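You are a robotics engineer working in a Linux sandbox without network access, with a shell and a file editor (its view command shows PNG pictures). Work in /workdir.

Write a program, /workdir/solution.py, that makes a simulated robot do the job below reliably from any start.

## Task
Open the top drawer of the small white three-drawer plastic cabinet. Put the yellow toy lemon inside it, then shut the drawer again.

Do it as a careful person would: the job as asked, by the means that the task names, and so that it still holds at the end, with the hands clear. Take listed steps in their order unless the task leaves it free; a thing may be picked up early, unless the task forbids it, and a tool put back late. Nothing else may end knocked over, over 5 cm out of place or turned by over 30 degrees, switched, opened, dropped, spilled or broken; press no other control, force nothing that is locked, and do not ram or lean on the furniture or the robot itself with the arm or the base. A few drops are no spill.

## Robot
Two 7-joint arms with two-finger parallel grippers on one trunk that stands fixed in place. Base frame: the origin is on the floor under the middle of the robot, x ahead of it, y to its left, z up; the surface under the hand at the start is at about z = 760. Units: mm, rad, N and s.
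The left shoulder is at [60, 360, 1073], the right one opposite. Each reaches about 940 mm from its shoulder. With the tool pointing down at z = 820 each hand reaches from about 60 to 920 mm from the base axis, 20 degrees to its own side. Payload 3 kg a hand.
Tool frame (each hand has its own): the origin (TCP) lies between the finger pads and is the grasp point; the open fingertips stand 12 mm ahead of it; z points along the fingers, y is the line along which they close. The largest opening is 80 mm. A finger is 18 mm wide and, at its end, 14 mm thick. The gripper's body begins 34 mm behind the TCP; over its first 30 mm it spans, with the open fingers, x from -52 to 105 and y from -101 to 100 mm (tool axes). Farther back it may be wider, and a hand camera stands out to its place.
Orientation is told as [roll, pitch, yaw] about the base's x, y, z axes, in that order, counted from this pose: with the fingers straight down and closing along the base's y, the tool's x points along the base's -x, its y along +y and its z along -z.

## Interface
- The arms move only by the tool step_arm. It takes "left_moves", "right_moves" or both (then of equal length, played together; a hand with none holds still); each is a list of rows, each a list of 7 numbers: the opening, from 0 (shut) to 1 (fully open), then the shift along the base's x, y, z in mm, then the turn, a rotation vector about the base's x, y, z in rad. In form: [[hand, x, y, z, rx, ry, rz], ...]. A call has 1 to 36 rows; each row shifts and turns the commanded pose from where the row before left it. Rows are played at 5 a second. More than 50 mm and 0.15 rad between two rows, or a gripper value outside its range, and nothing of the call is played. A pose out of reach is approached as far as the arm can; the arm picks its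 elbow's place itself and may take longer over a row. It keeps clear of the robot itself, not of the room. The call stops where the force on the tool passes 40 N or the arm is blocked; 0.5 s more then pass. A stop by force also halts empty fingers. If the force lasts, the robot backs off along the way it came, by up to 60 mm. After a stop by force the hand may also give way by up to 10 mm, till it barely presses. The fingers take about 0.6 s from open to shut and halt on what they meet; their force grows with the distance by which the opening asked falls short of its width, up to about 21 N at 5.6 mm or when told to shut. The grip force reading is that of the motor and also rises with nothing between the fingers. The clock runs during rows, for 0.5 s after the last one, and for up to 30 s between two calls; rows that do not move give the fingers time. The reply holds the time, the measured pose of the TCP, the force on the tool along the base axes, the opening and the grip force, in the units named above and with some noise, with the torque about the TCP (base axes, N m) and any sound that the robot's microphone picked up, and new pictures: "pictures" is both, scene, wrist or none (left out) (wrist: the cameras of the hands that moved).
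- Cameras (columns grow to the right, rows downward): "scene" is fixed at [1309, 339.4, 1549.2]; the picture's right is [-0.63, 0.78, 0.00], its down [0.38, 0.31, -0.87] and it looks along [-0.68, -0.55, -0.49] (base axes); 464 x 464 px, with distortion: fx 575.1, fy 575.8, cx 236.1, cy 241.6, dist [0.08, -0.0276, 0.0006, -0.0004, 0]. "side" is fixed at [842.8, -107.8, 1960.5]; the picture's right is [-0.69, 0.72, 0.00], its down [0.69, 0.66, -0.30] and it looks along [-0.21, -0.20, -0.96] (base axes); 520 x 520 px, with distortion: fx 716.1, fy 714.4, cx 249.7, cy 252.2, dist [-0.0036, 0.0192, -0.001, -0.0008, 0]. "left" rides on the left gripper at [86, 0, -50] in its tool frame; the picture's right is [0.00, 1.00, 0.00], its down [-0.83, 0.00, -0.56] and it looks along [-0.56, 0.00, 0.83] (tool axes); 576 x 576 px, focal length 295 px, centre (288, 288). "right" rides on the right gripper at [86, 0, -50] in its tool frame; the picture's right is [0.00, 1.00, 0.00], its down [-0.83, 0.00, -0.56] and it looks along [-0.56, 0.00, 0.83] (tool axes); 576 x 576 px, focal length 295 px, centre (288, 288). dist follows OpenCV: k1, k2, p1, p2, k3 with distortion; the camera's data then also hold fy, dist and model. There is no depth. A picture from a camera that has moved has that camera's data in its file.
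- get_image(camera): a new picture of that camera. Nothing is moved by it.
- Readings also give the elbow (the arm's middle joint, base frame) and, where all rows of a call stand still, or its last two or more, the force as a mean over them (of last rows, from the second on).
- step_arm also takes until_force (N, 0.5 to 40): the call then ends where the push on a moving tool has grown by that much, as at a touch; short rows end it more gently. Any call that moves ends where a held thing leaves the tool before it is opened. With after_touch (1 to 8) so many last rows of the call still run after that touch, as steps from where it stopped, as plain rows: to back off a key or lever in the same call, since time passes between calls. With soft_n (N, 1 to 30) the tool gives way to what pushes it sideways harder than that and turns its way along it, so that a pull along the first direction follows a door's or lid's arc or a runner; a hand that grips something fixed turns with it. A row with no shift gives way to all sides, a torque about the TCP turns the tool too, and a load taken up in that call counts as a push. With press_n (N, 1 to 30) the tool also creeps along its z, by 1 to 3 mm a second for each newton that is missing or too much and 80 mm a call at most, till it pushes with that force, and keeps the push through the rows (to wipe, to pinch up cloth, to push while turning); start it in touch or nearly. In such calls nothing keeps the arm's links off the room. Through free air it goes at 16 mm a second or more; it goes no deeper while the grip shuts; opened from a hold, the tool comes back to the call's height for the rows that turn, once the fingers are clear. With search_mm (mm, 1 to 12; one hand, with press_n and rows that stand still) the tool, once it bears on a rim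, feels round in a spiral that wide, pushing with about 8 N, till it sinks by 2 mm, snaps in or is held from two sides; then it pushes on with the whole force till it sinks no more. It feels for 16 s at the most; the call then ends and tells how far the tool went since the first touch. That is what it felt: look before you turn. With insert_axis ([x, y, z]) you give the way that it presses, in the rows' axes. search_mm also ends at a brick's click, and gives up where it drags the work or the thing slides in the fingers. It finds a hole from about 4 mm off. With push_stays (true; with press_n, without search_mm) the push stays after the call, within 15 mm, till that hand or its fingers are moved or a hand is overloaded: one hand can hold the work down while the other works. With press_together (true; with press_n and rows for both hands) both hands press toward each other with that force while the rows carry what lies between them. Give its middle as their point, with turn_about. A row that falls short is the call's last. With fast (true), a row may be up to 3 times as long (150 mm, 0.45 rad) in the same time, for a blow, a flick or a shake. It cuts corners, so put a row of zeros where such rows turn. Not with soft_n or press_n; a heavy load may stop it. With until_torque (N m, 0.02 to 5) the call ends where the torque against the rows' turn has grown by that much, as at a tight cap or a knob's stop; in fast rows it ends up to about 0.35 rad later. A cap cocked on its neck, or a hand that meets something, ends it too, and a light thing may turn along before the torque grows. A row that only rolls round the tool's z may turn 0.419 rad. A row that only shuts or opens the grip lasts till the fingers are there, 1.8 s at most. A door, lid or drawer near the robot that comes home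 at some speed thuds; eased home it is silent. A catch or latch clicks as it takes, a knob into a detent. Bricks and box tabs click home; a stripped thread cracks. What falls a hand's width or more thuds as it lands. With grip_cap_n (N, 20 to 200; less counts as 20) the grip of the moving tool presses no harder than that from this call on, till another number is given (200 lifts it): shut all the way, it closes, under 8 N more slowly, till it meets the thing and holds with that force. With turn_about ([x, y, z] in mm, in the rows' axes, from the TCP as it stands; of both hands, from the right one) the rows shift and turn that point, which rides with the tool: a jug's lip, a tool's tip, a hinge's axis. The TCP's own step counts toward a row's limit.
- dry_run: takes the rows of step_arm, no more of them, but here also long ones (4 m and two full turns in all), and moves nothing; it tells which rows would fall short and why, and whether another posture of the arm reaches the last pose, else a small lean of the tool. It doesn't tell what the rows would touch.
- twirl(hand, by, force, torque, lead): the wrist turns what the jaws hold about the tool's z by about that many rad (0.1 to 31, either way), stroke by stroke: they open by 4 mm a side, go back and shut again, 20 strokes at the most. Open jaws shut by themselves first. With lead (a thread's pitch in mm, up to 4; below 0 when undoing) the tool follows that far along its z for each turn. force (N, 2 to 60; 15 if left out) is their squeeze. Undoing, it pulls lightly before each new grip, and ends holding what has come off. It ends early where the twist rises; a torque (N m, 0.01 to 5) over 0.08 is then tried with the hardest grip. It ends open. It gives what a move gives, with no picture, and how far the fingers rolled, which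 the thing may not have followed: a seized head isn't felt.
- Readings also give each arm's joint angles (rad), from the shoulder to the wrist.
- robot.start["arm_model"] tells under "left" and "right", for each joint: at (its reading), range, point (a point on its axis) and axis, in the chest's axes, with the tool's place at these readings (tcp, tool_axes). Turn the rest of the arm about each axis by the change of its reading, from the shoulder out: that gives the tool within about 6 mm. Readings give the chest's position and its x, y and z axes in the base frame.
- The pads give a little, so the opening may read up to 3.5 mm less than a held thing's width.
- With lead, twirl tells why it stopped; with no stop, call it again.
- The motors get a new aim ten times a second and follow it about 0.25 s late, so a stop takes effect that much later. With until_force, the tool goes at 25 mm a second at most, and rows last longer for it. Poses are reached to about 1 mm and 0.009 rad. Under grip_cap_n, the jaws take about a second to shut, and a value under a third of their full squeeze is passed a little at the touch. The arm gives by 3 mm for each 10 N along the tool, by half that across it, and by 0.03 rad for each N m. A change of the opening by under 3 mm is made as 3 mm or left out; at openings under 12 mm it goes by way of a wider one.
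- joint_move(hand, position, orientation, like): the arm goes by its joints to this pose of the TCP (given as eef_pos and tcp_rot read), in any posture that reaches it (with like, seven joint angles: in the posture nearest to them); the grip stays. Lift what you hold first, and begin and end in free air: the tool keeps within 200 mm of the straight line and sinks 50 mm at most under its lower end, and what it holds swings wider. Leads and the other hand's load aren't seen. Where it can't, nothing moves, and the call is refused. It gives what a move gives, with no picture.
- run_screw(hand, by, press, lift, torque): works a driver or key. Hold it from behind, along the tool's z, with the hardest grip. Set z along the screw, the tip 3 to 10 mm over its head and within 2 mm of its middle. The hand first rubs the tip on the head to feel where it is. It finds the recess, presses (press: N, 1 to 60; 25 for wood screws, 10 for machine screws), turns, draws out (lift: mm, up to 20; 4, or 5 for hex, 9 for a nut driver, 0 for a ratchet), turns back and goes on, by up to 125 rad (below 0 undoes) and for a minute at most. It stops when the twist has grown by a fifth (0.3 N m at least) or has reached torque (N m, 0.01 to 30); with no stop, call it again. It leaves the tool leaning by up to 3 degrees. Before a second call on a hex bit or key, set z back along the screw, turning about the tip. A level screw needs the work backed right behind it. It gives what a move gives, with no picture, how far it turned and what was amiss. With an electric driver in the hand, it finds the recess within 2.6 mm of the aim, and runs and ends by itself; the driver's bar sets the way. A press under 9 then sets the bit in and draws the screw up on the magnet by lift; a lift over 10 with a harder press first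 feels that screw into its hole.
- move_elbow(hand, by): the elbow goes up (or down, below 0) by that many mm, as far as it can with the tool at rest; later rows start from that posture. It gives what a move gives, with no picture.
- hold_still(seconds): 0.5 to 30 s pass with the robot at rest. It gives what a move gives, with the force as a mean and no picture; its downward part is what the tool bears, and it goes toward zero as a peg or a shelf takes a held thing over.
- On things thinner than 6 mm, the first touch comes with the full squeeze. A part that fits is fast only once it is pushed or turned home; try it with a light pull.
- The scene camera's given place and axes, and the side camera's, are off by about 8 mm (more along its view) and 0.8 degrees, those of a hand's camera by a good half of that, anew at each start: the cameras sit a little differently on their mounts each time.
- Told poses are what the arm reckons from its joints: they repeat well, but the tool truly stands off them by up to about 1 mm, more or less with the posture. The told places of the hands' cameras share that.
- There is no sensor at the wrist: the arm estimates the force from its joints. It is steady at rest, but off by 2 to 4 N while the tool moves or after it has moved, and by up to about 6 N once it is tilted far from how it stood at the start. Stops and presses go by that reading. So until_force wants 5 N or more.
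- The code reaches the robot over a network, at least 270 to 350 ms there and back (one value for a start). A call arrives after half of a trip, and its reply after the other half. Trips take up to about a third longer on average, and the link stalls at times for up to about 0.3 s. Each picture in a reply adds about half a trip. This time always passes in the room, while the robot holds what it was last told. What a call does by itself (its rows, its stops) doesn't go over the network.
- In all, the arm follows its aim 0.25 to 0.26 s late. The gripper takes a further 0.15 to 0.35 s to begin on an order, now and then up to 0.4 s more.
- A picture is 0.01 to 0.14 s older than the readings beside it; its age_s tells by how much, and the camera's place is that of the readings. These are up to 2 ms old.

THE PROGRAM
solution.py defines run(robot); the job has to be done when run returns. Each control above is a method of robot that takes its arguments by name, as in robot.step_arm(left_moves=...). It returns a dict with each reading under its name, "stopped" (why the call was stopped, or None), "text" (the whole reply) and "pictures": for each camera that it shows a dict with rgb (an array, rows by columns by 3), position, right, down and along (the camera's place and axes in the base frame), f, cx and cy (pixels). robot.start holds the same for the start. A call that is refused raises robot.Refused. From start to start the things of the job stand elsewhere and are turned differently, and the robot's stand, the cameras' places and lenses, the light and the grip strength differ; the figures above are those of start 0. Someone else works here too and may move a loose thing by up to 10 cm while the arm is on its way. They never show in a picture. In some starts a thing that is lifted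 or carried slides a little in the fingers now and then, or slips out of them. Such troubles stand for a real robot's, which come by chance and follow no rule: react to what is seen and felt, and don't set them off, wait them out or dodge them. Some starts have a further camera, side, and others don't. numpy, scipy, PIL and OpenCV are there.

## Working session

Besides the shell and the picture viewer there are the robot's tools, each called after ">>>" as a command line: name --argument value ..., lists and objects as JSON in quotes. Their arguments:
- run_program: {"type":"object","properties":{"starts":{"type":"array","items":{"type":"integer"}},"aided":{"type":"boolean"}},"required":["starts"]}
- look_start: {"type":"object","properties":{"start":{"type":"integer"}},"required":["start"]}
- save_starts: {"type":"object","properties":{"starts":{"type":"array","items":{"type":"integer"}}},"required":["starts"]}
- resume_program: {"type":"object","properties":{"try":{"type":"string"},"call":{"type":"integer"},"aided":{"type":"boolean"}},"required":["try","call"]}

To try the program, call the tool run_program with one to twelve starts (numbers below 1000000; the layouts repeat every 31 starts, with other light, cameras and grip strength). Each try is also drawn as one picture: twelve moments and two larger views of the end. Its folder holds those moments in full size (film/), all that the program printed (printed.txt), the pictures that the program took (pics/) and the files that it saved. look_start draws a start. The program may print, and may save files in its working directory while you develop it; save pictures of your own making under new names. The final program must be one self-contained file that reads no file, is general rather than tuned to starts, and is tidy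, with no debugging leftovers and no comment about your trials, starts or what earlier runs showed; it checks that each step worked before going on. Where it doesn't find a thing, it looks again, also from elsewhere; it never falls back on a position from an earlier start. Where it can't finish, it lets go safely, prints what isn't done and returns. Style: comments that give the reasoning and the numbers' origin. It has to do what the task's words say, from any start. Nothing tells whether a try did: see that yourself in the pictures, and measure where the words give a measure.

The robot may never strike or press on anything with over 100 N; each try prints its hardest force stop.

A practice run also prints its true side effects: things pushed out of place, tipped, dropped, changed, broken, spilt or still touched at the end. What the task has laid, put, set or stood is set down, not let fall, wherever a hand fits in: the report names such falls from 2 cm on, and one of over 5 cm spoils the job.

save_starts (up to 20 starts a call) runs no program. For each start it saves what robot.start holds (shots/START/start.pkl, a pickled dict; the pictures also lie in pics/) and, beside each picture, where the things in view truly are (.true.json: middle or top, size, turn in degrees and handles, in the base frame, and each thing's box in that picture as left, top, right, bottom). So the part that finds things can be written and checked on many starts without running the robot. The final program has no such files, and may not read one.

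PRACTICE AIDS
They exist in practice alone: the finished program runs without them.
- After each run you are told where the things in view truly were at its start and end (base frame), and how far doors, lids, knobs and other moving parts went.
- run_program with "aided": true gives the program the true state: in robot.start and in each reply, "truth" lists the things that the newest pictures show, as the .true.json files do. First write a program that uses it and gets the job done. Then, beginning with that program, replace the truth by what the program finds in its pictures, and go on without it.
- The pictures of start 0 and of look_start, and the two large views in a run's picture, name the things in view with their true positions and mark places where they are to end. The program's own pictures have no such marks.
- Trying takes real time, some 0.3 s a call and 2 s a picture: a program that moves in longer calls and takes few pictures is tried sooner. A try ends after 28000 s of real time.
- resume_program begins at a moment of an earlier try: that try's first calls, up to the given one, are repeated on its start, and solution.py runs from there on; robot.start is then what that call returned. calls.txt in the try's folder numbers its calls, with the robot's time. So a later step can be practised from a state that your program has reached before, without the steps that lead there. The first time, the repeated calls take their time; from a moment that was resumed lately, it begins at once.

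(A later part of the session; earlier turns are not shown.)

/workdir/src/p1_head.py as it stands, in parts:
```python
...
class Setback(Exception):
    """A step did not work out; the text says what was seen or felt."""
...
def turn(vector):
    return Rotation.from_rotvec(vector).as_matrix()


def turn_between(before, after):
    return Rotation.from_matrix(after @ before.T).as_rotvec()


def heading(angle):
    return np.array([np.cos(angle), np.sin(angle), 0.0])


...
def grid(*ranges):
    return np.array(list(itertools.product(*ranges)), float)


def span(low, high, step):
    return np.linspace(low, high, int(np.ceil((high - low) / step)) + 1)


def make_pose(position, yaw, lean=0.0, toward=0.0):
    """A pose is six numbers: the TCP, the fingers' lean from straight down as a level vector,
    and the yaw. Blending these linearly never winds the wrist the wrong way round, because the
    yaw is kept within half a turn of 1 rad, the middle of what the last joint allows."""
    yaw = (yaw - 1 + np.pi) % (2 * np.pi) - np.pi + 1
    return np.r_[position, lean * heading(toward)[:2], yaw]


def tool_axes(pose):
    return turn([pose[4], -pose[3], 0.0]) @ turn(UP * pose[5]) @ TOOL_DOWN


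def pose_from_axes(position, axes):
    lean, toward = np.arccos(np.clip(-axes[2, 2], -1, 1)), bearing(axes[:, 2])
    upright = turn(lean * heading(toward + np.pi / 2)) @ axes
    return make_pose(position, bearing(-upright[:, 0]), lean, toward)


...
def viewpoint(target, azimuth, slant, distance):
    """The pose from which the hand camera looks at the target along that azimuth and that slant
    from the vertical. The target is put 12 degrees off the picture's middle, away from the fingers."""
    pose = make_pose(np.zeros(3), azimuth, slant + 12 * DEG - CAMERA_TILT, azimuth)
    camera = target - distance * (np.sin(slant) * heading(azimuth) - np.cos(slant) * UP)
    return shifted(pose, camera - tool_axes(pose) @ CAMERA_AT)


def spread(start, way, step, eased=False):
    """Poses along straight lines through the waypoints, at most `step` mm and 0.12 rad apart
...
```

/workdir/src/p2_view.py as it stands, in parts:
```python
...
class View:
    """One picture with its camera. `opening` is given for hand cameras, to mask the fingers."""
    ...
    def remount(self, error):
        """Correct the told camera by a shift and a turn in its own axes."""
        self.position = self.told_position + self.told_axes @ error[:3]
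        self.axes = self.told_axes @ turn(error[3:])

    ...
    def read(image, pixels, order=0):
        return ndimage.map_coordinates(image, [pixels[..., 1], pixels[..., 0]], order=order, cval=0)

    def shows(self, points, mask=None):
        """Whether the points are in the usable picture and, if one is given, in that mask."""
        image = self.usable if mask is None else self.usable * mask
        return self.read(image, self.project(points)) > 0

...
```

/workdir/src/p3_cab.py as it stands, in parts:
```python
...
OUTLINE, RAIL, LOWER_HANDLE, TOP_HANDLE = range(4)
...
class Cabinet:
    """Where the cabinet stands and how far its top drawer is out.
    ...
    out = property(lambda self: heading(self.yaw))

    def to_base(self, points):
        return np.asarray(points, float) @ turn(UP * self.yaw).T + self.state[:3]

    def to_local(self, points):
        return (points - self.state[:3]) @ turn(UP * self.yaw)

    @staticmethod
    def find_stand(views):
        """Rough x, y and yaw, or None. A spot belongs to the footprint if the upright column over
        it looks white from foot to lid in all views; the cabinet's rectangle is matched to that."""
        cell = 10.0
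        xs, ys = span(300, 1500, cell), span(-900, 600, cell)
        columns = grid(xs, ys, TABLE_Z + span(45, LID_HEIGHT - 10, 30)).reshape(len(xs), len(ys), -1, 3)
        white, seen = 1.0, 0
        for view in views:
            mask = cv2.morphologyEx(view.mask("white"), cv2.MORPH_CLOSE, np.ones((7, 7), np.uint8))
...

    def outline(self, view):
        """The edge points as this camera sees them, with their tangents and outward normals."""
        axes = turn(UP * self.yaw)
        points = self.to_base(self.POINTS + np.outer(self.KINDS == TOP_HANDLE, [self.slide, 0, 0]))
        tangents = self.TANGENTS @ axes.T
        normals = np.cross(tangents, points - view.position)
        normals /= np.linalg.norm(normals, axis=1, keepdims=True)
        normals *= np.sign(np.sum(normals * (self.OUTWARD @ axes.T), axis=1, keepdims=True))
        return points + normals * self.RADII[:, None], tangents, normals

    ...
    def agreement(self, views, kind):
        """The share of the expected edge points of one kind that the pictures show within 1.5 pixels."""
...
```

View /workdir/v/a.png

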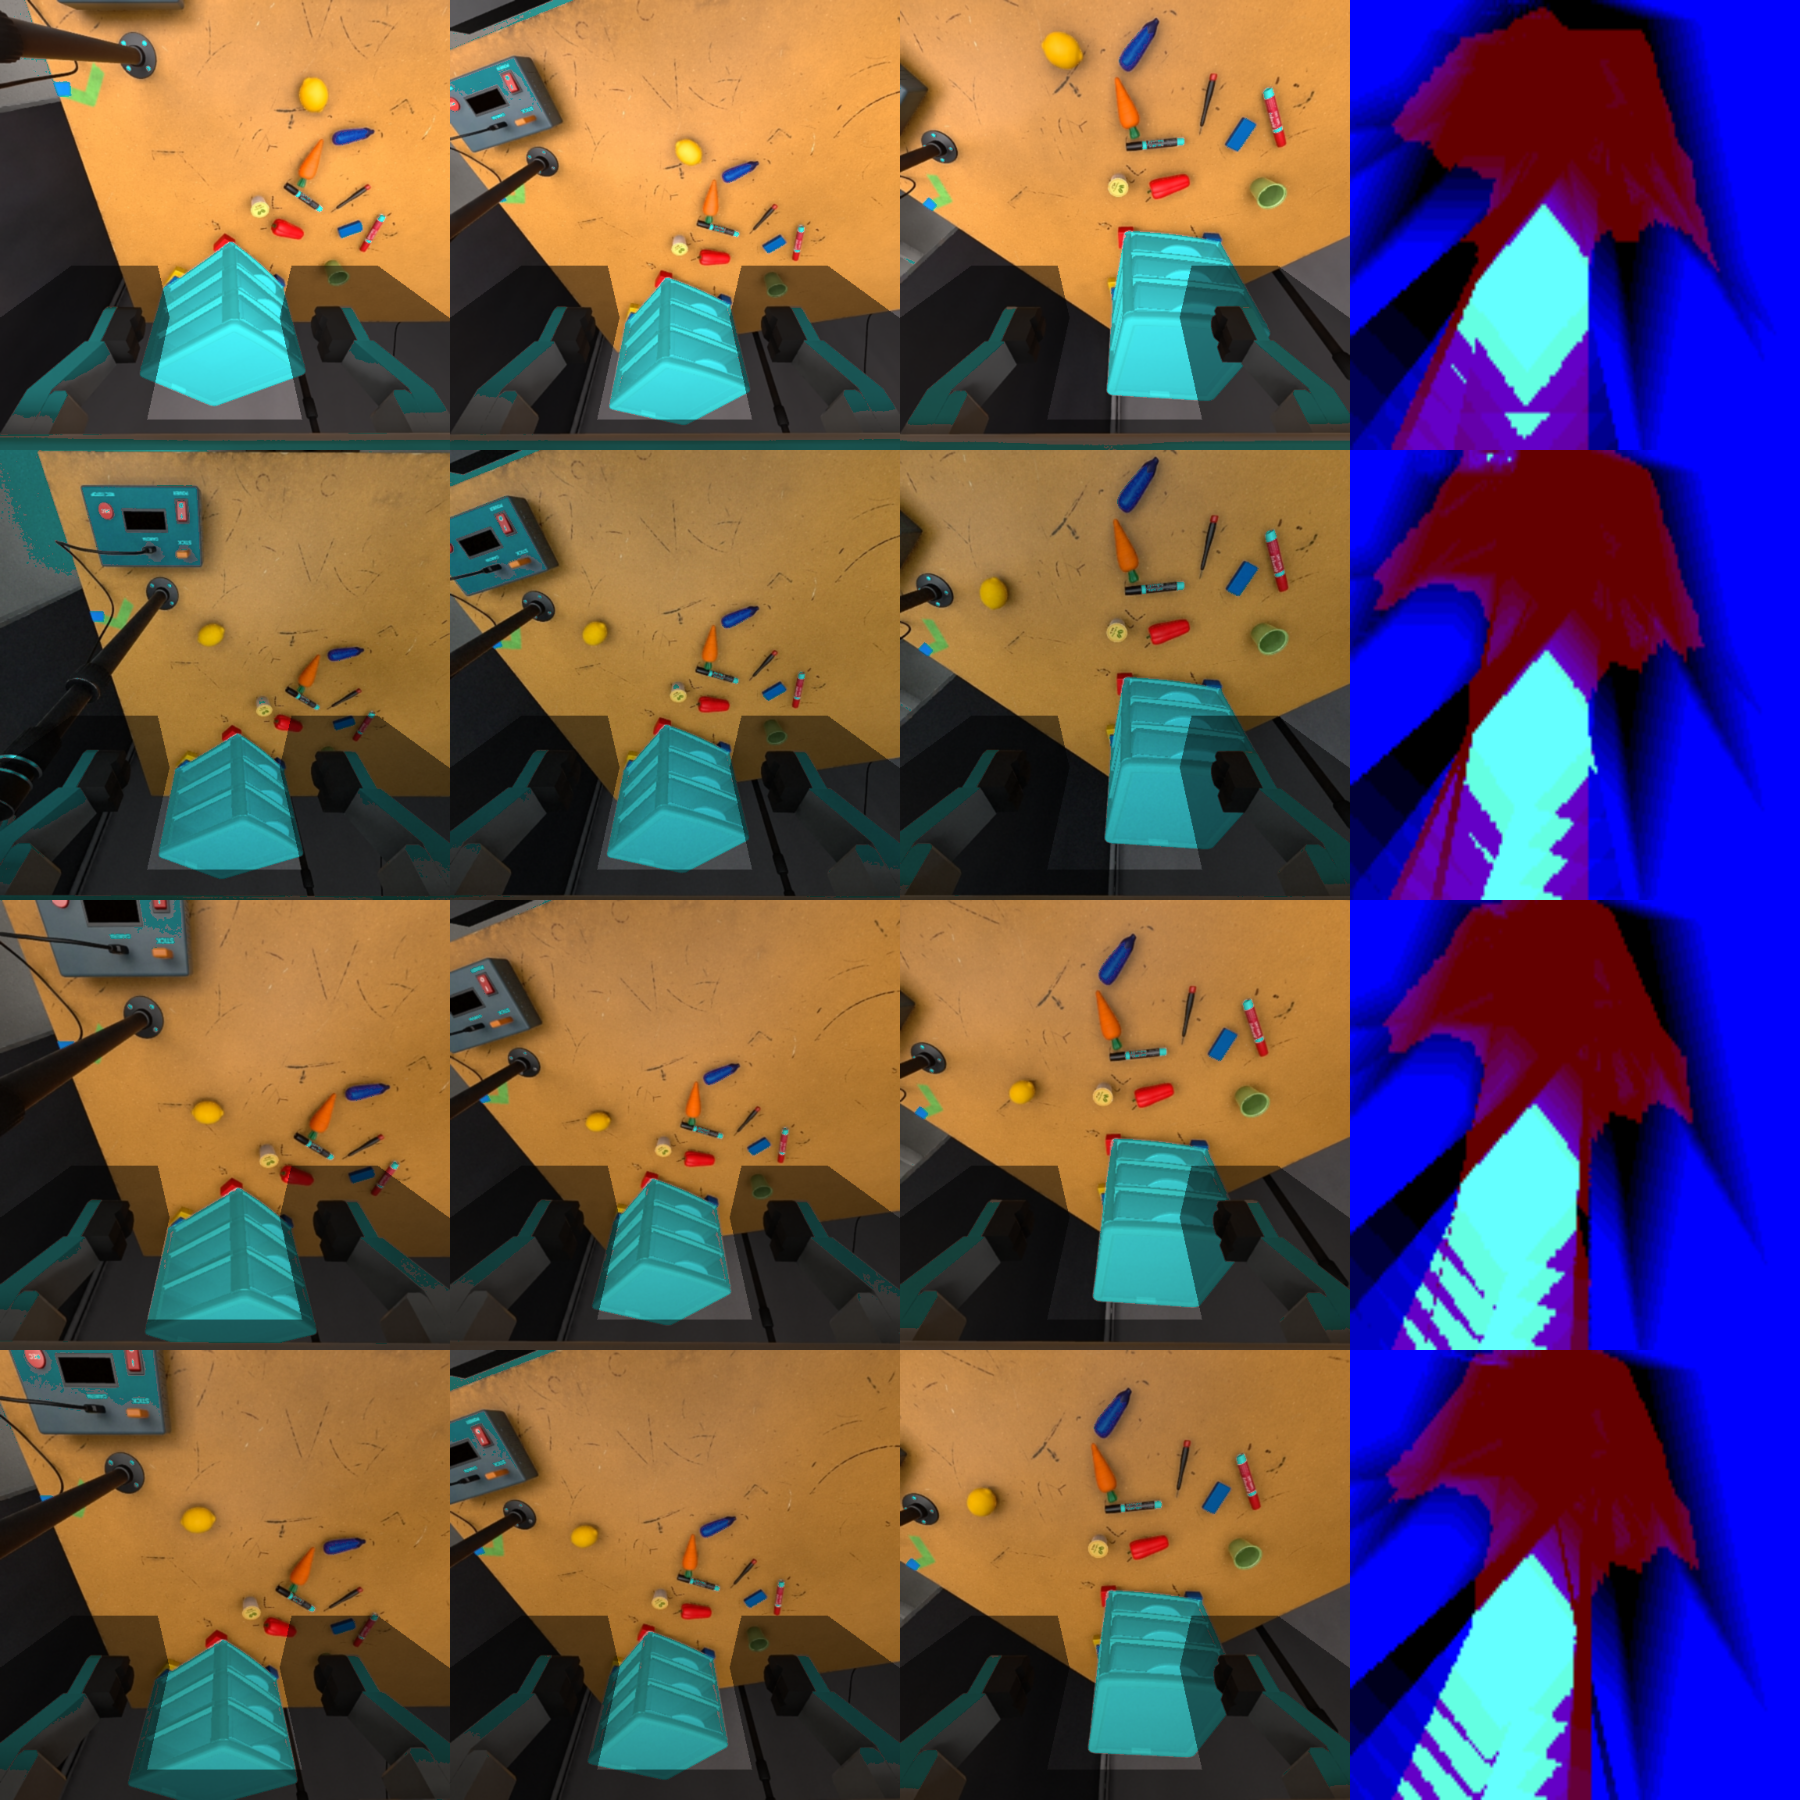

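```bash
cd /workdir/src && python3 - <<'E'
s=open('p3_cab.py').read()
a=s.index('    @staticmethod\n    def find_stand'); b=s.index('    def outline(self, view)')
new='''    @classmethod
    def find(cls, views, mount):
        """The cabinet from scratch, or None. A spot belongs to its footprint if the upright column
        over it looks white from foot to lid in all views. The cabinet's rectangle is matched to
        that; then each of its sides is tried as the front, and the edges of the handles decide."""
        xs, ys = span(300, 1500, 10), span(-900, 600, 10)
        columns = grid(xs, ys, TABLE_Z + span(40, LID_HEIGHT, 30)).reshape(len(xs), len(ys), -1, 3)
        white, seen = True, False
        for view in views:
            mask = cv2.dilate(view.mask("white"), np.ones((7, 7), np.uint8))    # bridges the seams
            visible = view.shows(columns)
            white &= (view.shows(columns, mask) | ~visible).all(axis=2)
            seen |= visible.all(axis=2)
        footprint = (white & seen).astype(np.float32)
        offsets = grid(span(-250, 250, 10), span(-250, 250, 10), [0])
        matches = []
        for yaw in np.arange(0, np.pi, 3 * DEG):
            beyond = (abs(offsets @ turn(UP * yaw))[:, :2] - [HALF_DEPTH, HALF_WIDTH]).max(axis=1)
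            kernel = (1.0 * (beyond < 0) - ((beyond >= 0) & (beyond < 40))) / np.sum(beyond < 0)
            score = cv2.filter2D(footprint, -1, kernel.reshape(51, 51), borderType=cv2.BORDER_CONSTANT)
            i, j = np.unravel_index(score.argmax(), score.shape)
            matches.append((score[i, j], xs[i], ys[j], yaw))
        _, x, y, yaw = max(matches)
        best, best_share = None, 0.6
        for front in yaw + np.arange(4) * np.pi / 2:
            cabinet = cls(np.r_[x, y, TABLE_Z + LID_HEIGHT, front, 0.0, mount])
            cabinet.fit(views, cls.STAND, (24, 16, 10, 6), [OUTLINE])
            cabinet.fit(views, cls.EVERYTHING, (8, 5, 3), [OUTLINE, RAIL, LOWER_HANDLE])
            share = min(cabinet.agreement(views, kind) for kind in (OUTLINE, LOWER_HANDLE))
            if share > best_share:
                best, best_share = cabinet, share
        for view in views:
            view.remount(mount if best is None else best.mount)
        return best

'''
open('p3_cab.py','w').write(s[:a]+new+s[b:])
E
cat > p4_things.py <<'E'
# ---------------------------------------------------------------------------------- other things

def find_pole(views):
    """Spheres (x, y, z, radius) round the black camera stand on the table, or none.

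    It is the one upright line that is dark and has table on both sides of it in several views."""
    xs, ys = span(150, 1000, 5), span(-800, 100, 5)
    columns = grid(xs, ys, TABLE_Z + span(30, 210, 20)).reshape(len(xs), len(ys), -1, 3)
    shares = []
    for view in views:
        sideways = np.cross(columns - view.position, UP)
        sideways *= 30 / (np.linalg.norm(sideways, axis=-1, keepdims=True) + 1e-9)
        table = view.mask("table")
        rod = (view.shows(columns, view.mask("dark")) & view.shows(columns + sideways, table)
               & view.shows(columns - sideways, table))
        shares.append(rod.mean(axis=2))
    score = ndimage.uniform_filter(np.sort(shares, axis=0)[-2], 3)      # two views must agree
    if score.max() < 0.25:
        return np.zeros((0, 4))
    i, j = np.unravel_index(score.argmax(), score.shape)
    # The rod's clamps are 40 mm across. The camera and its head, 410 to 530 mm up, are out of the
    # hand camera's view; they stay within 65 mm of the rod's line.
    rod = grid([xs[i]], [ys[j]], TABLE_Z + span(0, 440, 10), [20])
    return np.vstack([rod, grid([xs[i]], [ys[j]], TABLE_Z + span(450, 500, 25), [65])])


def find_clutter(views, around, reach):
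    """Points near a place that may be taken up by things on the table: those that no view shows
    as bare table (or lemon). It errs on the side of too much, behind and over things."""
    offsets = span(-reach, reach, 8)
    points = grid(around[0] + offsets, around[1] + offsets, TABLE_Z + span(8, 104, 12))
    taken, seen = np.ones(len(points), bool), np.zeros(len(points), bool)
    for view in views:
        if view.table is None:
            continue
        bare = cv2.morphologyEx(view.mask("table") | view.mask("yellow"), cv2.MORPH_CLOSE,
                                np.ones((5, 5), np.uint8))      # scratches are no things
        taken &= ~view.shows(points, bare)
        seen |= view.shows(points)
    # Things stand on the table: a point counts only if those under it do too.
    standing = np.logical_and.accumulate((taken & seen).reshape(len(offsets) ** 2, -1), axis=1)
    return points[standing.ravel()]


def yellow_outlines(view):
    """For each yellow patch, rays along that part of its outline which is the thing's own."""
    mask = cv2.morphologyEx(view.mask("yellow"), cv2.MORPH_OPEN, np.ones((3, 3), np.uint8))
    inside = cv2.erode(view.usable, np.ones((5, 5), np.uint8), borderValue=0)
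    outlines = []
    for contour in cv2.findContours(mask, cv2.RETR_EXTERNAL, cv2.CHAIN_APPROX_NONE)[0]:
        if cv2.contourArea(contour) < 60:   # a lemon 1.5 m away is larger than that
            continue
        pixels = contour[:, 0].astype(float)
        outward = pixels - pixels.mean(axis=0)
        pixels += 0.5 * outward / (np.linalg.norm(outward, axis=1, keepdims=True) + 1e-9)
        own = view.read(inside, pixels) > 0
        if own.mean() > 0.3:
            outlines.append(view.rays(pixels[own][::max(1, own.sum() // 80)]))
    return outlines


def lemon_misfit(centre, axis, origin, rays):
    """By how many mm the rays miss grazing the lemon. Squeezing space along its axis makes it a ball."""
    squeeze = np.eye(3) - (1 - LEMON_RADIUS / LEMON_LONG) * np.outer(axis, axis)
    rays = rays @ squeeze
    distance = np.linalg.norm(np.cross(rays, squeeze @ (centre - origin)), axis=1)
    return distance / np.linalg.norm(rays, axis=1) - LEMON_RADIUS


def find_lemon(view, ground):
    """Centre and yaw of the lemon lying on a surface at that height, or None.

    Each yellow patch is fitted as a lemon; its size in the picture must suit its distance, which
    rules out yellow lids and blocks, and a lemon that lies at another height."""
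    best, best_error = None, 1.6    # mm; nubs and shading leave about half of that
    for rays in yellow_outlines(view):
        middle, height = rays.mean(axis=0), ground + LEMON_RADIUS
        if middle[2] > -0.2:
            continue
        guess = view.position + middle * (height - view.position[2]) / middle[2]

        def misfit(values, rays=rays, height=height):
            return lemon_misfit(np.r_[values[:2], height], heading(values[2]), view.position, rays)

        fit = min((least_squares(misfit, np.r_[guess[:2], yaw], loss="soft_l1", x_scale=[1, 1, 0.1])
                   for yaw in (0.0, 1.0, 2.0)), key=lambda result: result.cost)
        # A small patch also fits along the lemon's rim, so its middle must be the lemon's too.
        error = np.median(abs(fit.fun)) + max(0.0, np.linalg.norm(fit.x[:2] - guess[:2]) - 12)
        if error < best_error:
            best, best_error = (np.r_[fit.x[:2], height], fit.x[2]), error
    return best


E
cat > p5_arm.py <<'E'
# ---------------------------------------------------------------------------------- the arm

class ArmModel:
    """The right arm's chain and bulk, to rehearse a move before it is made."""

    # Boxes (from, to) in the tool frame: the gripper's body, the block on its back and the camera,
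    # after the robot's description; the last link's side stub, as the pictures show it.
    BODY = [((-32, -102, -100), (32, 102, -34)), ((-52, -25, -80), (-32, 25, -34)),
            ((32, -25, -80), (105, 25, -34))]
    # Spheres on the forearm, which bulges to one side: back from the wrist, sideways, radius.
    FOREARM = np.array([(320, 0, 60), (270, 0, 60), (220, 10, 58), (180, 52, 45),
                        (130, 82, 36), (70, 92, 36), (0, 82, 52), (0, 0, 52)], float)
    STRAIGHT_ELBOW = 0.467      # the fourth joint's reading with the arm stretched out

    def __init__(self, start):
        model = start["arm_model"]["right"]
        chest, origin = np.array(start["chest axes"], float).T, np.array(start["chest position"], float)
        self.at, self.range = np.array(model["at"], float), np.array(model["range"], float)
        self.range[3, 0] = self.STRAIGHT_ELBOW + 0.15
        self.points = np.array(model["point"]) @ chest.T + origin
        self.axes = np.array(model["axis"]) @ chest.T
        self.axes /= np.linalg.norm(self.axes, axis=1, keepdims=True)
        self.tcp = chest @ model["tcp"] + origin
        self.tool = Rotation.from_matrix(chest @ np.array(model["tool_axes"]).T).as_matrix()

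    def forward(self, joints):
        """TCP, tool axes, and each joint's point and axis."""
        rotation, shift, points, axes = np.eye(3), np.zeros(3), [], []
        for point, axis, step in zip(self.points, self.axes, turn(self.axes * (joints - self.at)[:, None])):
            points.append(rotation @ point + shift)
            axes.append(rotation @ axis)
            shift = shift + rotation @ (point - step @ point)
            rotation = rotation @ step
        return rotation @ self.tcp + shift, rotation @ self.tool, np.array(points), np.array(axes)

    def follow(self, joints, pose):
        """The joints at a nearby pose and by how many mm it is missed. Like the real arm away
        from its limits, it takes the least joint motion."""
        goal = tool_axes(pose)
        for _ in range(2):
            tcp, tool, points, axes = self.forward(joints)
            jacobian = np.vstack([np.cross(axes, tcp - points).T / 1000, axes.T])
            error = np.r_[(pose[:3] - tcp) / 1000, turn_between(tool, goal)]
            joints = joints + jacobian.T @ np.linalg.solve(jacobian @ jacobian.T + 1e-4 * np.eye(6), error)
        return joints, 1000 * np.linalg.norm(error[:3])

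    def joint_room(self, joints):
        """How far the nearest joint is from its limit, in rad."""
        return min((joints - self.range[:, 0]).min(), (self.range[:, 1] - joints).min())

    def arm_gap(self, joints, obstacles):
        tcp, tool, points, axes = self.forward(joints)
        centres = np.vstack([points[1] + np.outer([0.4, 0.7], points[2] - points[1]),
                             points[3] + np.outer([-55, 0, 55], axes[3]),
                             points[4] + self.FOREARM[:, :2] @ [-axes[4], axes[5]],
                             tcp - np.outer([245, 207, 170, 130], tool[:, 2])])
        radii = np.r_[[62] * 5, self.FOREARM[:, 2], [50] * 4]
        return (cdist(centres, obstacles[:, :3]) - radii[:, None] - obstacles[:, 3]).min()

    @classmethod
    def hand_boxes(cls, opening):
        """The body and the fingers, which are 14 mm thick at the tip and 26 mm at the root."""
        half = opening / 2
        return np.array(cls.BODY + [((-9, -half - 14, -10), (9, -half, 12)), ((-9, half, -10), (9, half + 14, 12)),
                                    ((-11, -half - 26, -34), (11, -half, -10)), ((-11, half, -34), (11, half + 26, -10))])

    @classmethod
    def hand_gap(cls, pose, opening, obstacles):
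        """The least distance from the hand to obstacles given as spheres (x, y, z, radius)."""
        local = (obstacles[:, :3] - pose[:3]) @ tool_axes(pose)
        near = np.linalg.norm(local, axis=1) - obstacles[:, 3] < 210
        boxes = cls.hand_boxes(opening)
        beyond = np.maximum(boxes[:, 0, None] - local[near], local[near] - boxes[:, 1, None])
        distance = np.linalg.norm(np.maximum(beyond, 0), axis=2) + np.minimum(beyond.max(axis=2), 0)
        return (distance - obstacles[near, 3]).min(initial=60.0)

    @classmethod
    def hand_bottom(cls, pose, opening):
        """The height of the hand's lowest corner."""
        heights = cls.hand_boxes(opening) * tool_axes(pose)[2]
        return pose[2] + heights.min(axis=1).sum(axis=1).min()


def as_spheres(points):
    return np.column_stack([points, np.zeros(len(points))])


class Hand:
    """One hand: its latest readings, and moves given as poses."""

    def __init__(self, robot, side):
        self.robot, self.side, self.reply = robot, side, robot.start
        self.asked = self.opening

    def reading(self, name):
        return np.array(self.reply[f"{self.side}_{name}"], float)

    opening = property(lambda self: float(self.reading("opening")))
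    joints = property(lambda self: self.reading("joint angles"))

    @property
    def pose(self):
        axes = Rotation.from_euler("xyz", self.reading("tcp_rot")).as_matrix() @ TOOL_DOWN
        return pose_from_axes(self.reading("eef_pos"), axes)

    def play(self, poses, **options):
        """Send the poses as rows. Each call is reckoned from the measured pose, so errors don't add up."""
        grip = min(1.0, self.asked / FULL_OPENING)
        for first in range(0, len(poses), MAX_ROWS):
            part = poses[first:first + MAX_ROWS]
            rows = [np.r_[grip, after[:3] - before[:3], turn_between(tool_axes(before), tool_axes(after))].tolist()
                    for before, after in zip([self.pose] + part, part)]
            self.reply = self.robot.step_arm(**{f"{self.side}_moves": rows}, **options)
            if self.reply["stopped"]:
                raise Setback(f"the {self.side} arm was stopped: {self.reply['stopped']}")

    def move(self, way, step=40, **options):
        """Go through the waypoints at up to `step` mm a row; two still rows let the arm settle."""
        self.play(spread(self.pose, way, step, eased=True) + [way[-1]] * 2, **options)
        miss = np.linalg.norm(self.pose[:3] - way[-1][:3])
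        if miss > 12:
            raise Setback(f"the {self.side} hand fell {miss:.0f} mm short of its goal")

    def move_exactly(self, pose, step=15):
        """A move ends up to 3 mm off; a short second one takes that out."""
        self.move([pose], step)
        if np.linalg.norm(self.pose[:3] - pose[:3]) > 0.7:
            self.move([pose], step)

    def set_opening(self, width):
        """Five rows cover the gripper's delay; the first lasts till the fingers are there."""
        self.asked = width
        self.play([self.pose] * 5)

    def look(self):
        self.reply = self.robot.get_image(camera=self.side)
        return View(self.reply["pictures"][self.side], self.opening)


E
cat > ../dev/collect.py <<'E'
def run(robot):
    np.set_printoptions(precision=2,suppress=True,linewidth=200)
    L=Hand(robot,'left'); L.move([make_pose([400,400,1250],-35*DEG)]); L.look()
    h=Hand(robot,'right'); h.reply=L.reply
    p=h.pose; p[1]=-150
    h.move([p,make_pose([430,-120,1250],-15*DEG)]); V=[View(robot.start['pictures']['right'],80),h.look()]
    for q in (make_pose([600,-190,1280],-10*DEG,25*DEG,-10*DEG),make_pose([680,-30,1260],-40*DEG,25*DEG,-40*DEG)):
        h.move([q]); print(h.pose-q,h.joints); V.append(h.look()); print(h.pose-q)
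    c=Cabinet.find(V,np.zeros(6))
    print(None if c is None else c.state, find_pole(V)[:1])
    H=c.to_base([HANDLE_U,0,HANDLE_Z])
    for a in (45,15):
        q=viewpoint(H,c.yaw+np.pi+a*DEG,45*DEG,280)
        h.move([q]); print(h.pose-q,h.joints); V.append(h.look())
E
cd /workdir && cat src/p[1-5]*.py dev/collect.py > solution.py && python3 -c "import solution"
```

```text
(no output)
```

>>> run_program --starts '[5,18,29,8,0]'

```text
start 5: the program crashed; ended at 5 s after 2 calls; force stops 0; side effects: none; picture: runs/007_start5/film.png
truly, at the start (base frame, mm): top plastic drawer middle [1052.0, -334.0, 976.0], slid to 0.0 (shut 0.0, open 210.0); toy lemon middle [522.0, -378.0, 785.0], turned -114.0 degrees; top plastic drawer inside top [1020.0, -298.0, 963.0], turned -138.0 degrees; side camera cable middle [406.0, -578.0, 922.0]; small screwdriver middle [736.0, -3.0, 767.0], turned -43.0 degrees; marker middle [841.0, 95.0, 769.0], turned -7.0 degrees; memory stick middle [339.0, -429.0, 839.0], turned -90.0 degrees; toy eggplant middle [572.0, -47.0, 776.0], turned -81.0 degrees; flat wooden bar middle [830.0, 26.0, 767.0], turned -63.0 degrees
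truly, at the end (base frame, mm): top plastic drawer middle [1052.0, -334.0, 976.0], slid to 0.0 (shut 0.0, open 210.0); toy lemon middle [522.0, -378.0, 785.0], turned -114.0 degrees; top plastic drawer inside top [1020.0, -298.0, 963.0], turned -138.0 degrees; side camera cable middle [406.0, -578.0, 922.0]; memory stick middle [339.0, -429.0, 839.0], turned -90.0 degrees
truly, parts that move: top plastic drawer slides from 0 (shut) to 210 (open) mm: 0 at the start, 0 to 0 on the way, 0 at the end
Traceback (most recent call last):
  File "solution.py", line 652, in run
    L=Hand(robot,'left'); L.move([make_pose([400,400,1250],-35*DEG)]); L.look()
                                                                       ~~~~~~^^
  File "solution.py", line 647, in look
    return View(self.reply["pictures"][self.side], self.opening)
                                                   ^^^^^^^^^^^^
  File "solution.py", line 608, in <lambda>
    opening = property(lambda self: float(self.reading("opening")))
                                          ~~~~~~~~~~~~^^^^^^^^^^^
  File "solution.py", line 606, in reading
    return np.array(self.reply[f"{self.side}_{name}"], float)
                    ~~~~~~~~~~^^^^^^^^^^^^^^^^^^^^^^^
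KeyError: 'left_opening'

start 18: the program crashed; ended at 5 s after 2 calls; force stops 0; side effects: none; picture: runs/007_start18/film.png
truly, at the start (base frame, mm): top plastic drawer middle [1052.0, -334.0, 976.0], slid to 0.0 (shut 0.0, open 210.0); toy lemon middle [502.0, -196.0, 785.0], turned -97.0 degrees; top plastic drawer inside top [1020.0, -298.0, 963.0], turned -138.0 degrees; side depth camera middle [441.0, -487.0, 1262.0], turned to 27.0 degrees (shut 0.0, open 55.0); camera pan head middle [423.0, -502.0, 1215.0], turned to -0.0 degrees (shut 0.0, open 35.0); side camera plug middle [466.0, -512.0, 1231.0], turned -90.0 degrees; pan lock knob middle [430.0, -523.0, 1212.0], turned to 0.0 degrees (shut 0.0, open 90.0); side camera cable middle [406.0, -578.0, 922.0]; memory stick middle [339.0, -429.0, 839.0], turned -90.0 degrees; toy eggplant middle [572.0, -47.0, 776.0], turned -81.0 degrees; small screwdriver middle [736.0, -3.0, 767.0], turned -43.0 degrees
truly, at the end (base frame, mm): top plastic drawer middle [1052.0, -334.0, 976.0], slid to 0.0 (shut 0.0, open 210.0); toy lemon middle [502.0, -196.0, 785.0], turned -97.0 degrees; side depth camera middle [441.0, -487.0, 1262.0], turned to 27.0 degrees (shut 0.0, open 55.0); camera pan head middle [423.0, -502.0, 1215.0], turned to -0.0 degrees (shut 0.0, open 35.0); side camera plug middle [466.0, -512.0, 1231.0], turned -90.0 degrees; pan lock knob middle [430.0, -523.0, 1212.0], turned to 0.0 degrees (shut 0.0, open 90.0); side camera cable middle [406.0, -578.0, 922.0]; memory stick middle [339.0, -429.0, 839.0], turned -90.0 degrees
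truly, parts that move: top plastic drawer slides from 0 (shut) to 210 (open) mm: 0 at the start, 0 to 0 on the way, 0 at the end; side depth camera turns from 0 (shut) to 55 (open) degrees: 27 at the start, 27 to 27 on the way, 27 at the end; camera pan head turns from 0 (shut) to 35 (open) degrees: -0 at the start, -0 to -0 on the way, -0 at the end; pan lock knob turns from 0 (shut) to 90 (open) degrees: 0 at the start, 0 to 0 on the way, 0 at the end
Traceback (most recent call last):
  File "solution.py", line 652, in run
    L=Hand(robot,'left'); L.move([make_pose([400,400,1250],-35*DEG)]); L.look()
                                                                       ~~~~~~^^
  File "solution.py", line 647, in look
    return View(self.reply["pictures"][self.side], self.opening)
                                                   ^^^^^^^^^^^^
  File "solution.py", line 608, in <lambda>
    opening = property(lambda self: float(self.reading("opening")))
                                          ~~~~~~~~~~~~^^^^^^^^^^^
  File "solution.py", line 606, in reading
    return np.array(self.reply[f"{self.side}_{name}"], float)
                    ~~~~~~~~~~^^^^^^^^^^^^^^^^^^^^^^^
KeyError: 'left_opening'

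start 29: the program crashed; ended at 5 s after 2 calls; force stops 0; side effects: none; picture: runs/007_start29/film.png
truly, at the start (base frame, mm): top plastic drawer middle [1052.0, -334.0, 976.0], slid to 0.0 (shut 0.0, open 210.0); toy lemon middle [504.0, -388.0, 785.0], turned -2.0 degrees; side depth camera middle [441.0, -487.0, 1262.0], turned to 27.0 degrees (shut 0.0, open 55.0); camera pan head middle [423.0, -502.0, 1215.0], turned to -0.0 degrees (shut 0.0, open 35.0); side camera plug middle [466.0, -512.0, 1231.0], turned -90.0 degrees; pan lock knob middle [430.0, -523.0, 1212.0], turned to 0.0 degrees (shut 0.0, open 90.0); side camera cable middle [406.0, -578.0, 922.0]; memory stick middle [339.0, -429.0, 839.0], turned -90.0 degrees; recorder cable plug middle [334.0, -489.0, 839.0], turned -90.0 degrees; recorder power switch middle [279.0, -429.0, 824.0], turned to -11.0 degrees (shut -11.0, open 11.0)
truly, at the end (base frame, mm): top plastic drawer middle [1052.0, -334.0, 976.0], slid to 0.0 (shut 0.0, open 210.0); toy lemon middle [504.0, -388.0, 785.0], turned -2.0 degrees; top plastic drawer inside top [1020.0, -298.0, 963.0], turned -138.0 degrees; side depth camera middle [441.0, -487.0, 1262.0], turned to 27.0 degrees (shut 0.0, open 55.0); camera pan head middle [423.0, -502.0, 1215.0], turned to -0.0 degrees (shut 0.0, open 35.0); side camera plug middle [466.0, -512.0, 1231.0], turned -90.0 degrees; pan lock knob middle [430.0, -523.0, 1212.0], turned to 0.0 degrees (shut 0.0, open 90.0); side camera cable middle [406.0, -578.0, 922.0]; memory stick middle [339.0, -429.0, 839.0], turned -90.0 degrees; recorder cable plug middle [334.0, -489.0, 839.0], turned -90.0 degrees; recorder power switch middle [279.0, -429.0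, 824.0], turned to -11.0 degrees (shut -11.0, open 11.0)
truly, parts that move: top plastic drawer slides from 0 (shut) to 210 (open) mm: 0 at the start, 0 to 0 on the way, 0 at the end; side depth camera turns from 0 (shut) to 55 (open) degrees: 27 at the start, 27 to 27 on the way, 27 at the end; camera pan head turns from 0 (shut) to 35 (open) degrees: -0 at the start, -0 to -0 on the way, -0 at the end; pan lock knob turns from 0 (shut) to 90 (open) degrees: 0 at the start, 0 to 0 on the way, 0 at the end; recorder power switch turns from -11 (shut) to 11 (open) degrees: -11 at the start, -11 to -11 on the way, -11 at the end
Traceback (most recent call last):
  File "solution.py", line 652, in run
    L=Hand(robot,'left'); L.move([make_pose([400,400,1250],-35*DEG)]); L.look()
                                                                       ~~~~~~^^
  File "solution.py", line 647, in look
    return View(self.reply["pictures"][self.side], self.opening)
                                                   ^^^^^^^^^^^^
  File "solution.py", line 608, in <lambda>
    opening = property(lambda self: float(self.reading("opening")))
                                          ~~~~~~~~~~~~^^^^^^^^^^^
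  File "solution.py", line 606, in reading
    return np.array(self.reply[f"{self.side}_{name}"], float)
                    ~~~~~~~~~~^^^^^^^^^^^^^^^^^^^^^^^
KeyError: 'left_opening'

start 8: the program crashed; ended at 4 s after 2 calls; force stops 0; side effects: none; picture: runs/007_start8/film.png
truly, at the start (base frame, mm): top plastic drawer middle [1052.0, -334.0, 976.0], slid to 0.0 (shut 0.0, open 210.0); toy lemon middle [494.0, -52.0, 785.0], turned -159.0 degrees; side depth camera middle [441.0, -487.0, 1262.0], turned to 27.0 degrees (shut 0.0, open 55.0); camera pan head middle [423.0, -502.0, 1215.0], turned to -0.0 degrees (shut 0.0, open 35.0); side camera plug middle [466.0, -512.0, 1231.0], turned -90.0 degrees; pan lock knob middle [430.0, -523.0, 1212.0], turned to 0.0 degrees (shut 0.0, open 90.0); memory stick middle [339.0, -429.0, 839.0], turned -90.0 degrees; side camera cable middle [406.0, -578.0, 922.0]; recorder cable plug middle [334.0, -489.0, 839.0], turned -90.0 degrees; recorder power switch middle [279.0, -429.0, 824.0], turned to -11.0 degrees (shut -11.0, open 11.0); toy eggplant middle [572.0, -47.0, 776.0], turned -81.0 degrees
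truly, at the end (base frame, mm): top plastic drawer middle [1052.0, -334.0, 976.0], slid to 0.0 (shut 0.0, open 210.0); toy lemon middle [494.0, -52.0, 785.0], turned -159.0 degrees; top plastic drawer inside top [1020.0, -298.0, 963.0], turned -138.0 degrees; side depth camera middle [441.0, -487.0, 1262.0], turned to 27.0 degrees (shut 0.0, open 55.0); camera pan head middle [423.0, -502.0, 1215.0], turned to -0.0 degrees (shut 0.0, open 35.0); side camera plug middle [466.0, -512.0, 1231.0], turned -90.0 degrees; pan lock knob middle [430.0, -523.0, 1212.0], turned to 0.0 degrees (shut 0.0, open 90.0); memory stick middle [339.0, -429.0, 839.0], turned -90.0 degrees; side camera cable middle [406.0, -578.0, 922.0]; recorder cable plug middle [334.0, -489.0, 839.0], turned -90.0 degrees; recorder power switch middle [279.0, -429.0, 824.0], turned to -11.0 degrees (shut -11.0, open 11.0)
truly, parts that move: top plastic drawer slides from 0 (shut) to 210 (open) mm: 0 at the start, 0 to 0 on the way, 0 at the end; side depth camera turns from 0 (shut) to 55 (open) degrees: 27 at the start, 27 to 27 on the way, 27 at the end; camera pan head turns from 0 (shut) to 35 (open) degrees: -0 at the start, -0 to -0 on the way, -0 at the end; pan lock knob turns from 0 (shut) to 90 (open) degrees: 0 at the start, 0 to 0 on the way, 0 at the end; recorder power switch turns from -11 (shut) to 11 (open) degrees: -11 at the start, -11 to -11 on the way, -11 at the end
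Traceback (most recent call last):
  File "solution.py", line 652, in run
    L=Hand(robot,'left'); L.move([make_pose([400,400,1250],-35*DEG)]); L.look()
                                                                       ~~~~~~^^
  File "solution.py", line 647, in look
    return View(self.reply["pictures"][self.side], self.opening)
                                                   ^^^^^^^^^^^^
  File "solution.py", line 608, in <lambda>
    opening = property(lambda self: float(self.reading("opening")))
                                          ~~~~~~~~~~~~^^^^^^^^^^^
  File "solution.py", line 606, in reading
    return np.array(self.reply[f"{self.side}_{name}"], float)
                    ~~~~~~~~~~^^^^^^^^^^^^^^^^^^^^^^^
KeyError: 'left_opening'

start 0: the program crashed; ended at 5 s after 2 calls; force stops 0; side effects: none; picture: runs/007_start0/film.png
truly, at the start (base frame, mm): top plastic drawer middle [1052.0, -384.0, 976.0], slid to 0.0 (shut 0.0, open 210.0); toy lemon middle [572.0, -366.0, 785.0], turned -22.0 degrees; tilt lock knob middle [413.0, -535.0, 1233.0], turned to 0.0 degrees (shut 0.0, open 90.0); camera pan head middle [423.0, -552.0, 1215.0], turned to -0.0 degrees (shut 0.0, open 35.0); side depth camera middle [441.0, -537.0, 1262.0], turned to 27.0 degrees (shut 0.0, open 55.0); pan lock knob middle [430.0, -573.0, 1212.0], turned to 0.0 degrees (shut 0.0, open 90.0); side camera plug middle [466.0, -562.0, 1231.0], turned -90.0 degrees; memory stick middle [339.0, -479.0, 839.0], turned -90.0 degrees; side camera cable middle [406.0, -628.0, 922.0]; recorder power switch middle [279.0, -479.0, 824.0], turned to -11.0 degrees (shut -11.0, open 11.0); recorder cable plug middle [334.0, -539.0, 839.0], turned -90.0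 degrees; camera recorder middle [305.0, -545.0, 791.0], turned -90.0 degrees; record button middle [279.0, -605.0, 823.0], slid to -0.0 (shut 0.0, open 2.0)
truly, at the end (base frame, mm): top plastic drawer middle [1052.0, -384.0, 976.0], slid to 0.0 (shut 0.0, open 210.0); toy lemon middle [572.0, -366.0, 785.0], turned -22.0 degrees; top plastic drawer inside top [1020.0, -348.0, 963.0], turned -138.0 degrees; tilt lock knob middle [413.0, -535.0, 1233.0], turned to 0.0 degrees (shut 0.0, open 90.0); camera pan head middle [423.0, -552.0, 1215.0], turned to -0.0 degrees (shut 0.0, open 35.0); side depth camera middle [441.0, -537.0, 1262.0], turned to 27.0 degrees (shut 0.0, open 55.0); pan lock knob middle [430.0, -573.0, 1212.0], turned to 0.0 degrees (shut 0.0, open 90.0); side camera plug middle [466.0, -562.0, 1231.0], turned -90.0 degrees; memory stick middle [339.0, -479.0, 839.0], turned -90.0 degrees; side camera cable middle [406.0, -628.0, 922.0]; recorder power switch middle [279.0, -479.0, 824.0], turned to -11.0 degrees (shut -11.0, open 11.0); recorder cable plug middle [334.0, -539.0, 839.0], turned -90.0 degrees; camera recorder middle [305.0, -545.0, 791.0], turned -90.0 degrees; record button middle [279.0, -605.0, 823.0], slid to -0.0 (shut 0.0, open 2.0)
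truly, parts that move: top plastic drawer slides from 0 (shut) to 210 (open) mm: 0 at the start, 0 to 0 on the way, 0 at the end; tilt lock knob turns from 0 (shut) to 90 (open) degrees: 0 at the start, 0 to 0 on the way, 0 at the end; camera pan head turns from 0 (shut) to 35 (open) degrees: -0 at the start, -0 to -0 on the way, -0 at the end; side depth camera turns from 0 (shut) to 55 (open) degrees: 27 at the start, 27 to 27 on the way, 27 at the end; pan lock knob turns from 0 (shut) to 90 (open) degrees: 0 at the start, 0 to 0 on the way, 0 at the end; recorder power switch turns from -11 (shut) to 11 (open) degrees: -11 at the start, -11 to -11 on the way, -11 at the end; record button slides from 0 (shut) to 2 (open) mm: -0 at the start, -0 to -0 on the way, -0 at the end
Traceback (most recent call last):
  File "solution.py", line 652, in run
    L=Hand(robot,'left'); L.move([make_pose([400,400,1250],-35*DEG)]); L.look()
                                                                       ~~~~~~^^
  File "solution.py", line 647, in look
    return View(self.reply["pictures"][self.side], self.opening)
                                                   ^^^^^^^^^^^^
  File "solution.py", line 608, in <lambda>
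    opening = property(lambda self: float(self.reading("opening")))
                                          ~~~~~~~~~~~~^^^^^^^^^^^
  File "solution.py", line 606, in reading
    return np.array(self.reply[f"{self.side}_{name}"], float)
                    ~~~~~~~~~~^^^^^^^^^^^^^^^^^^^^^^^
KeyError: 'left_opening'
```

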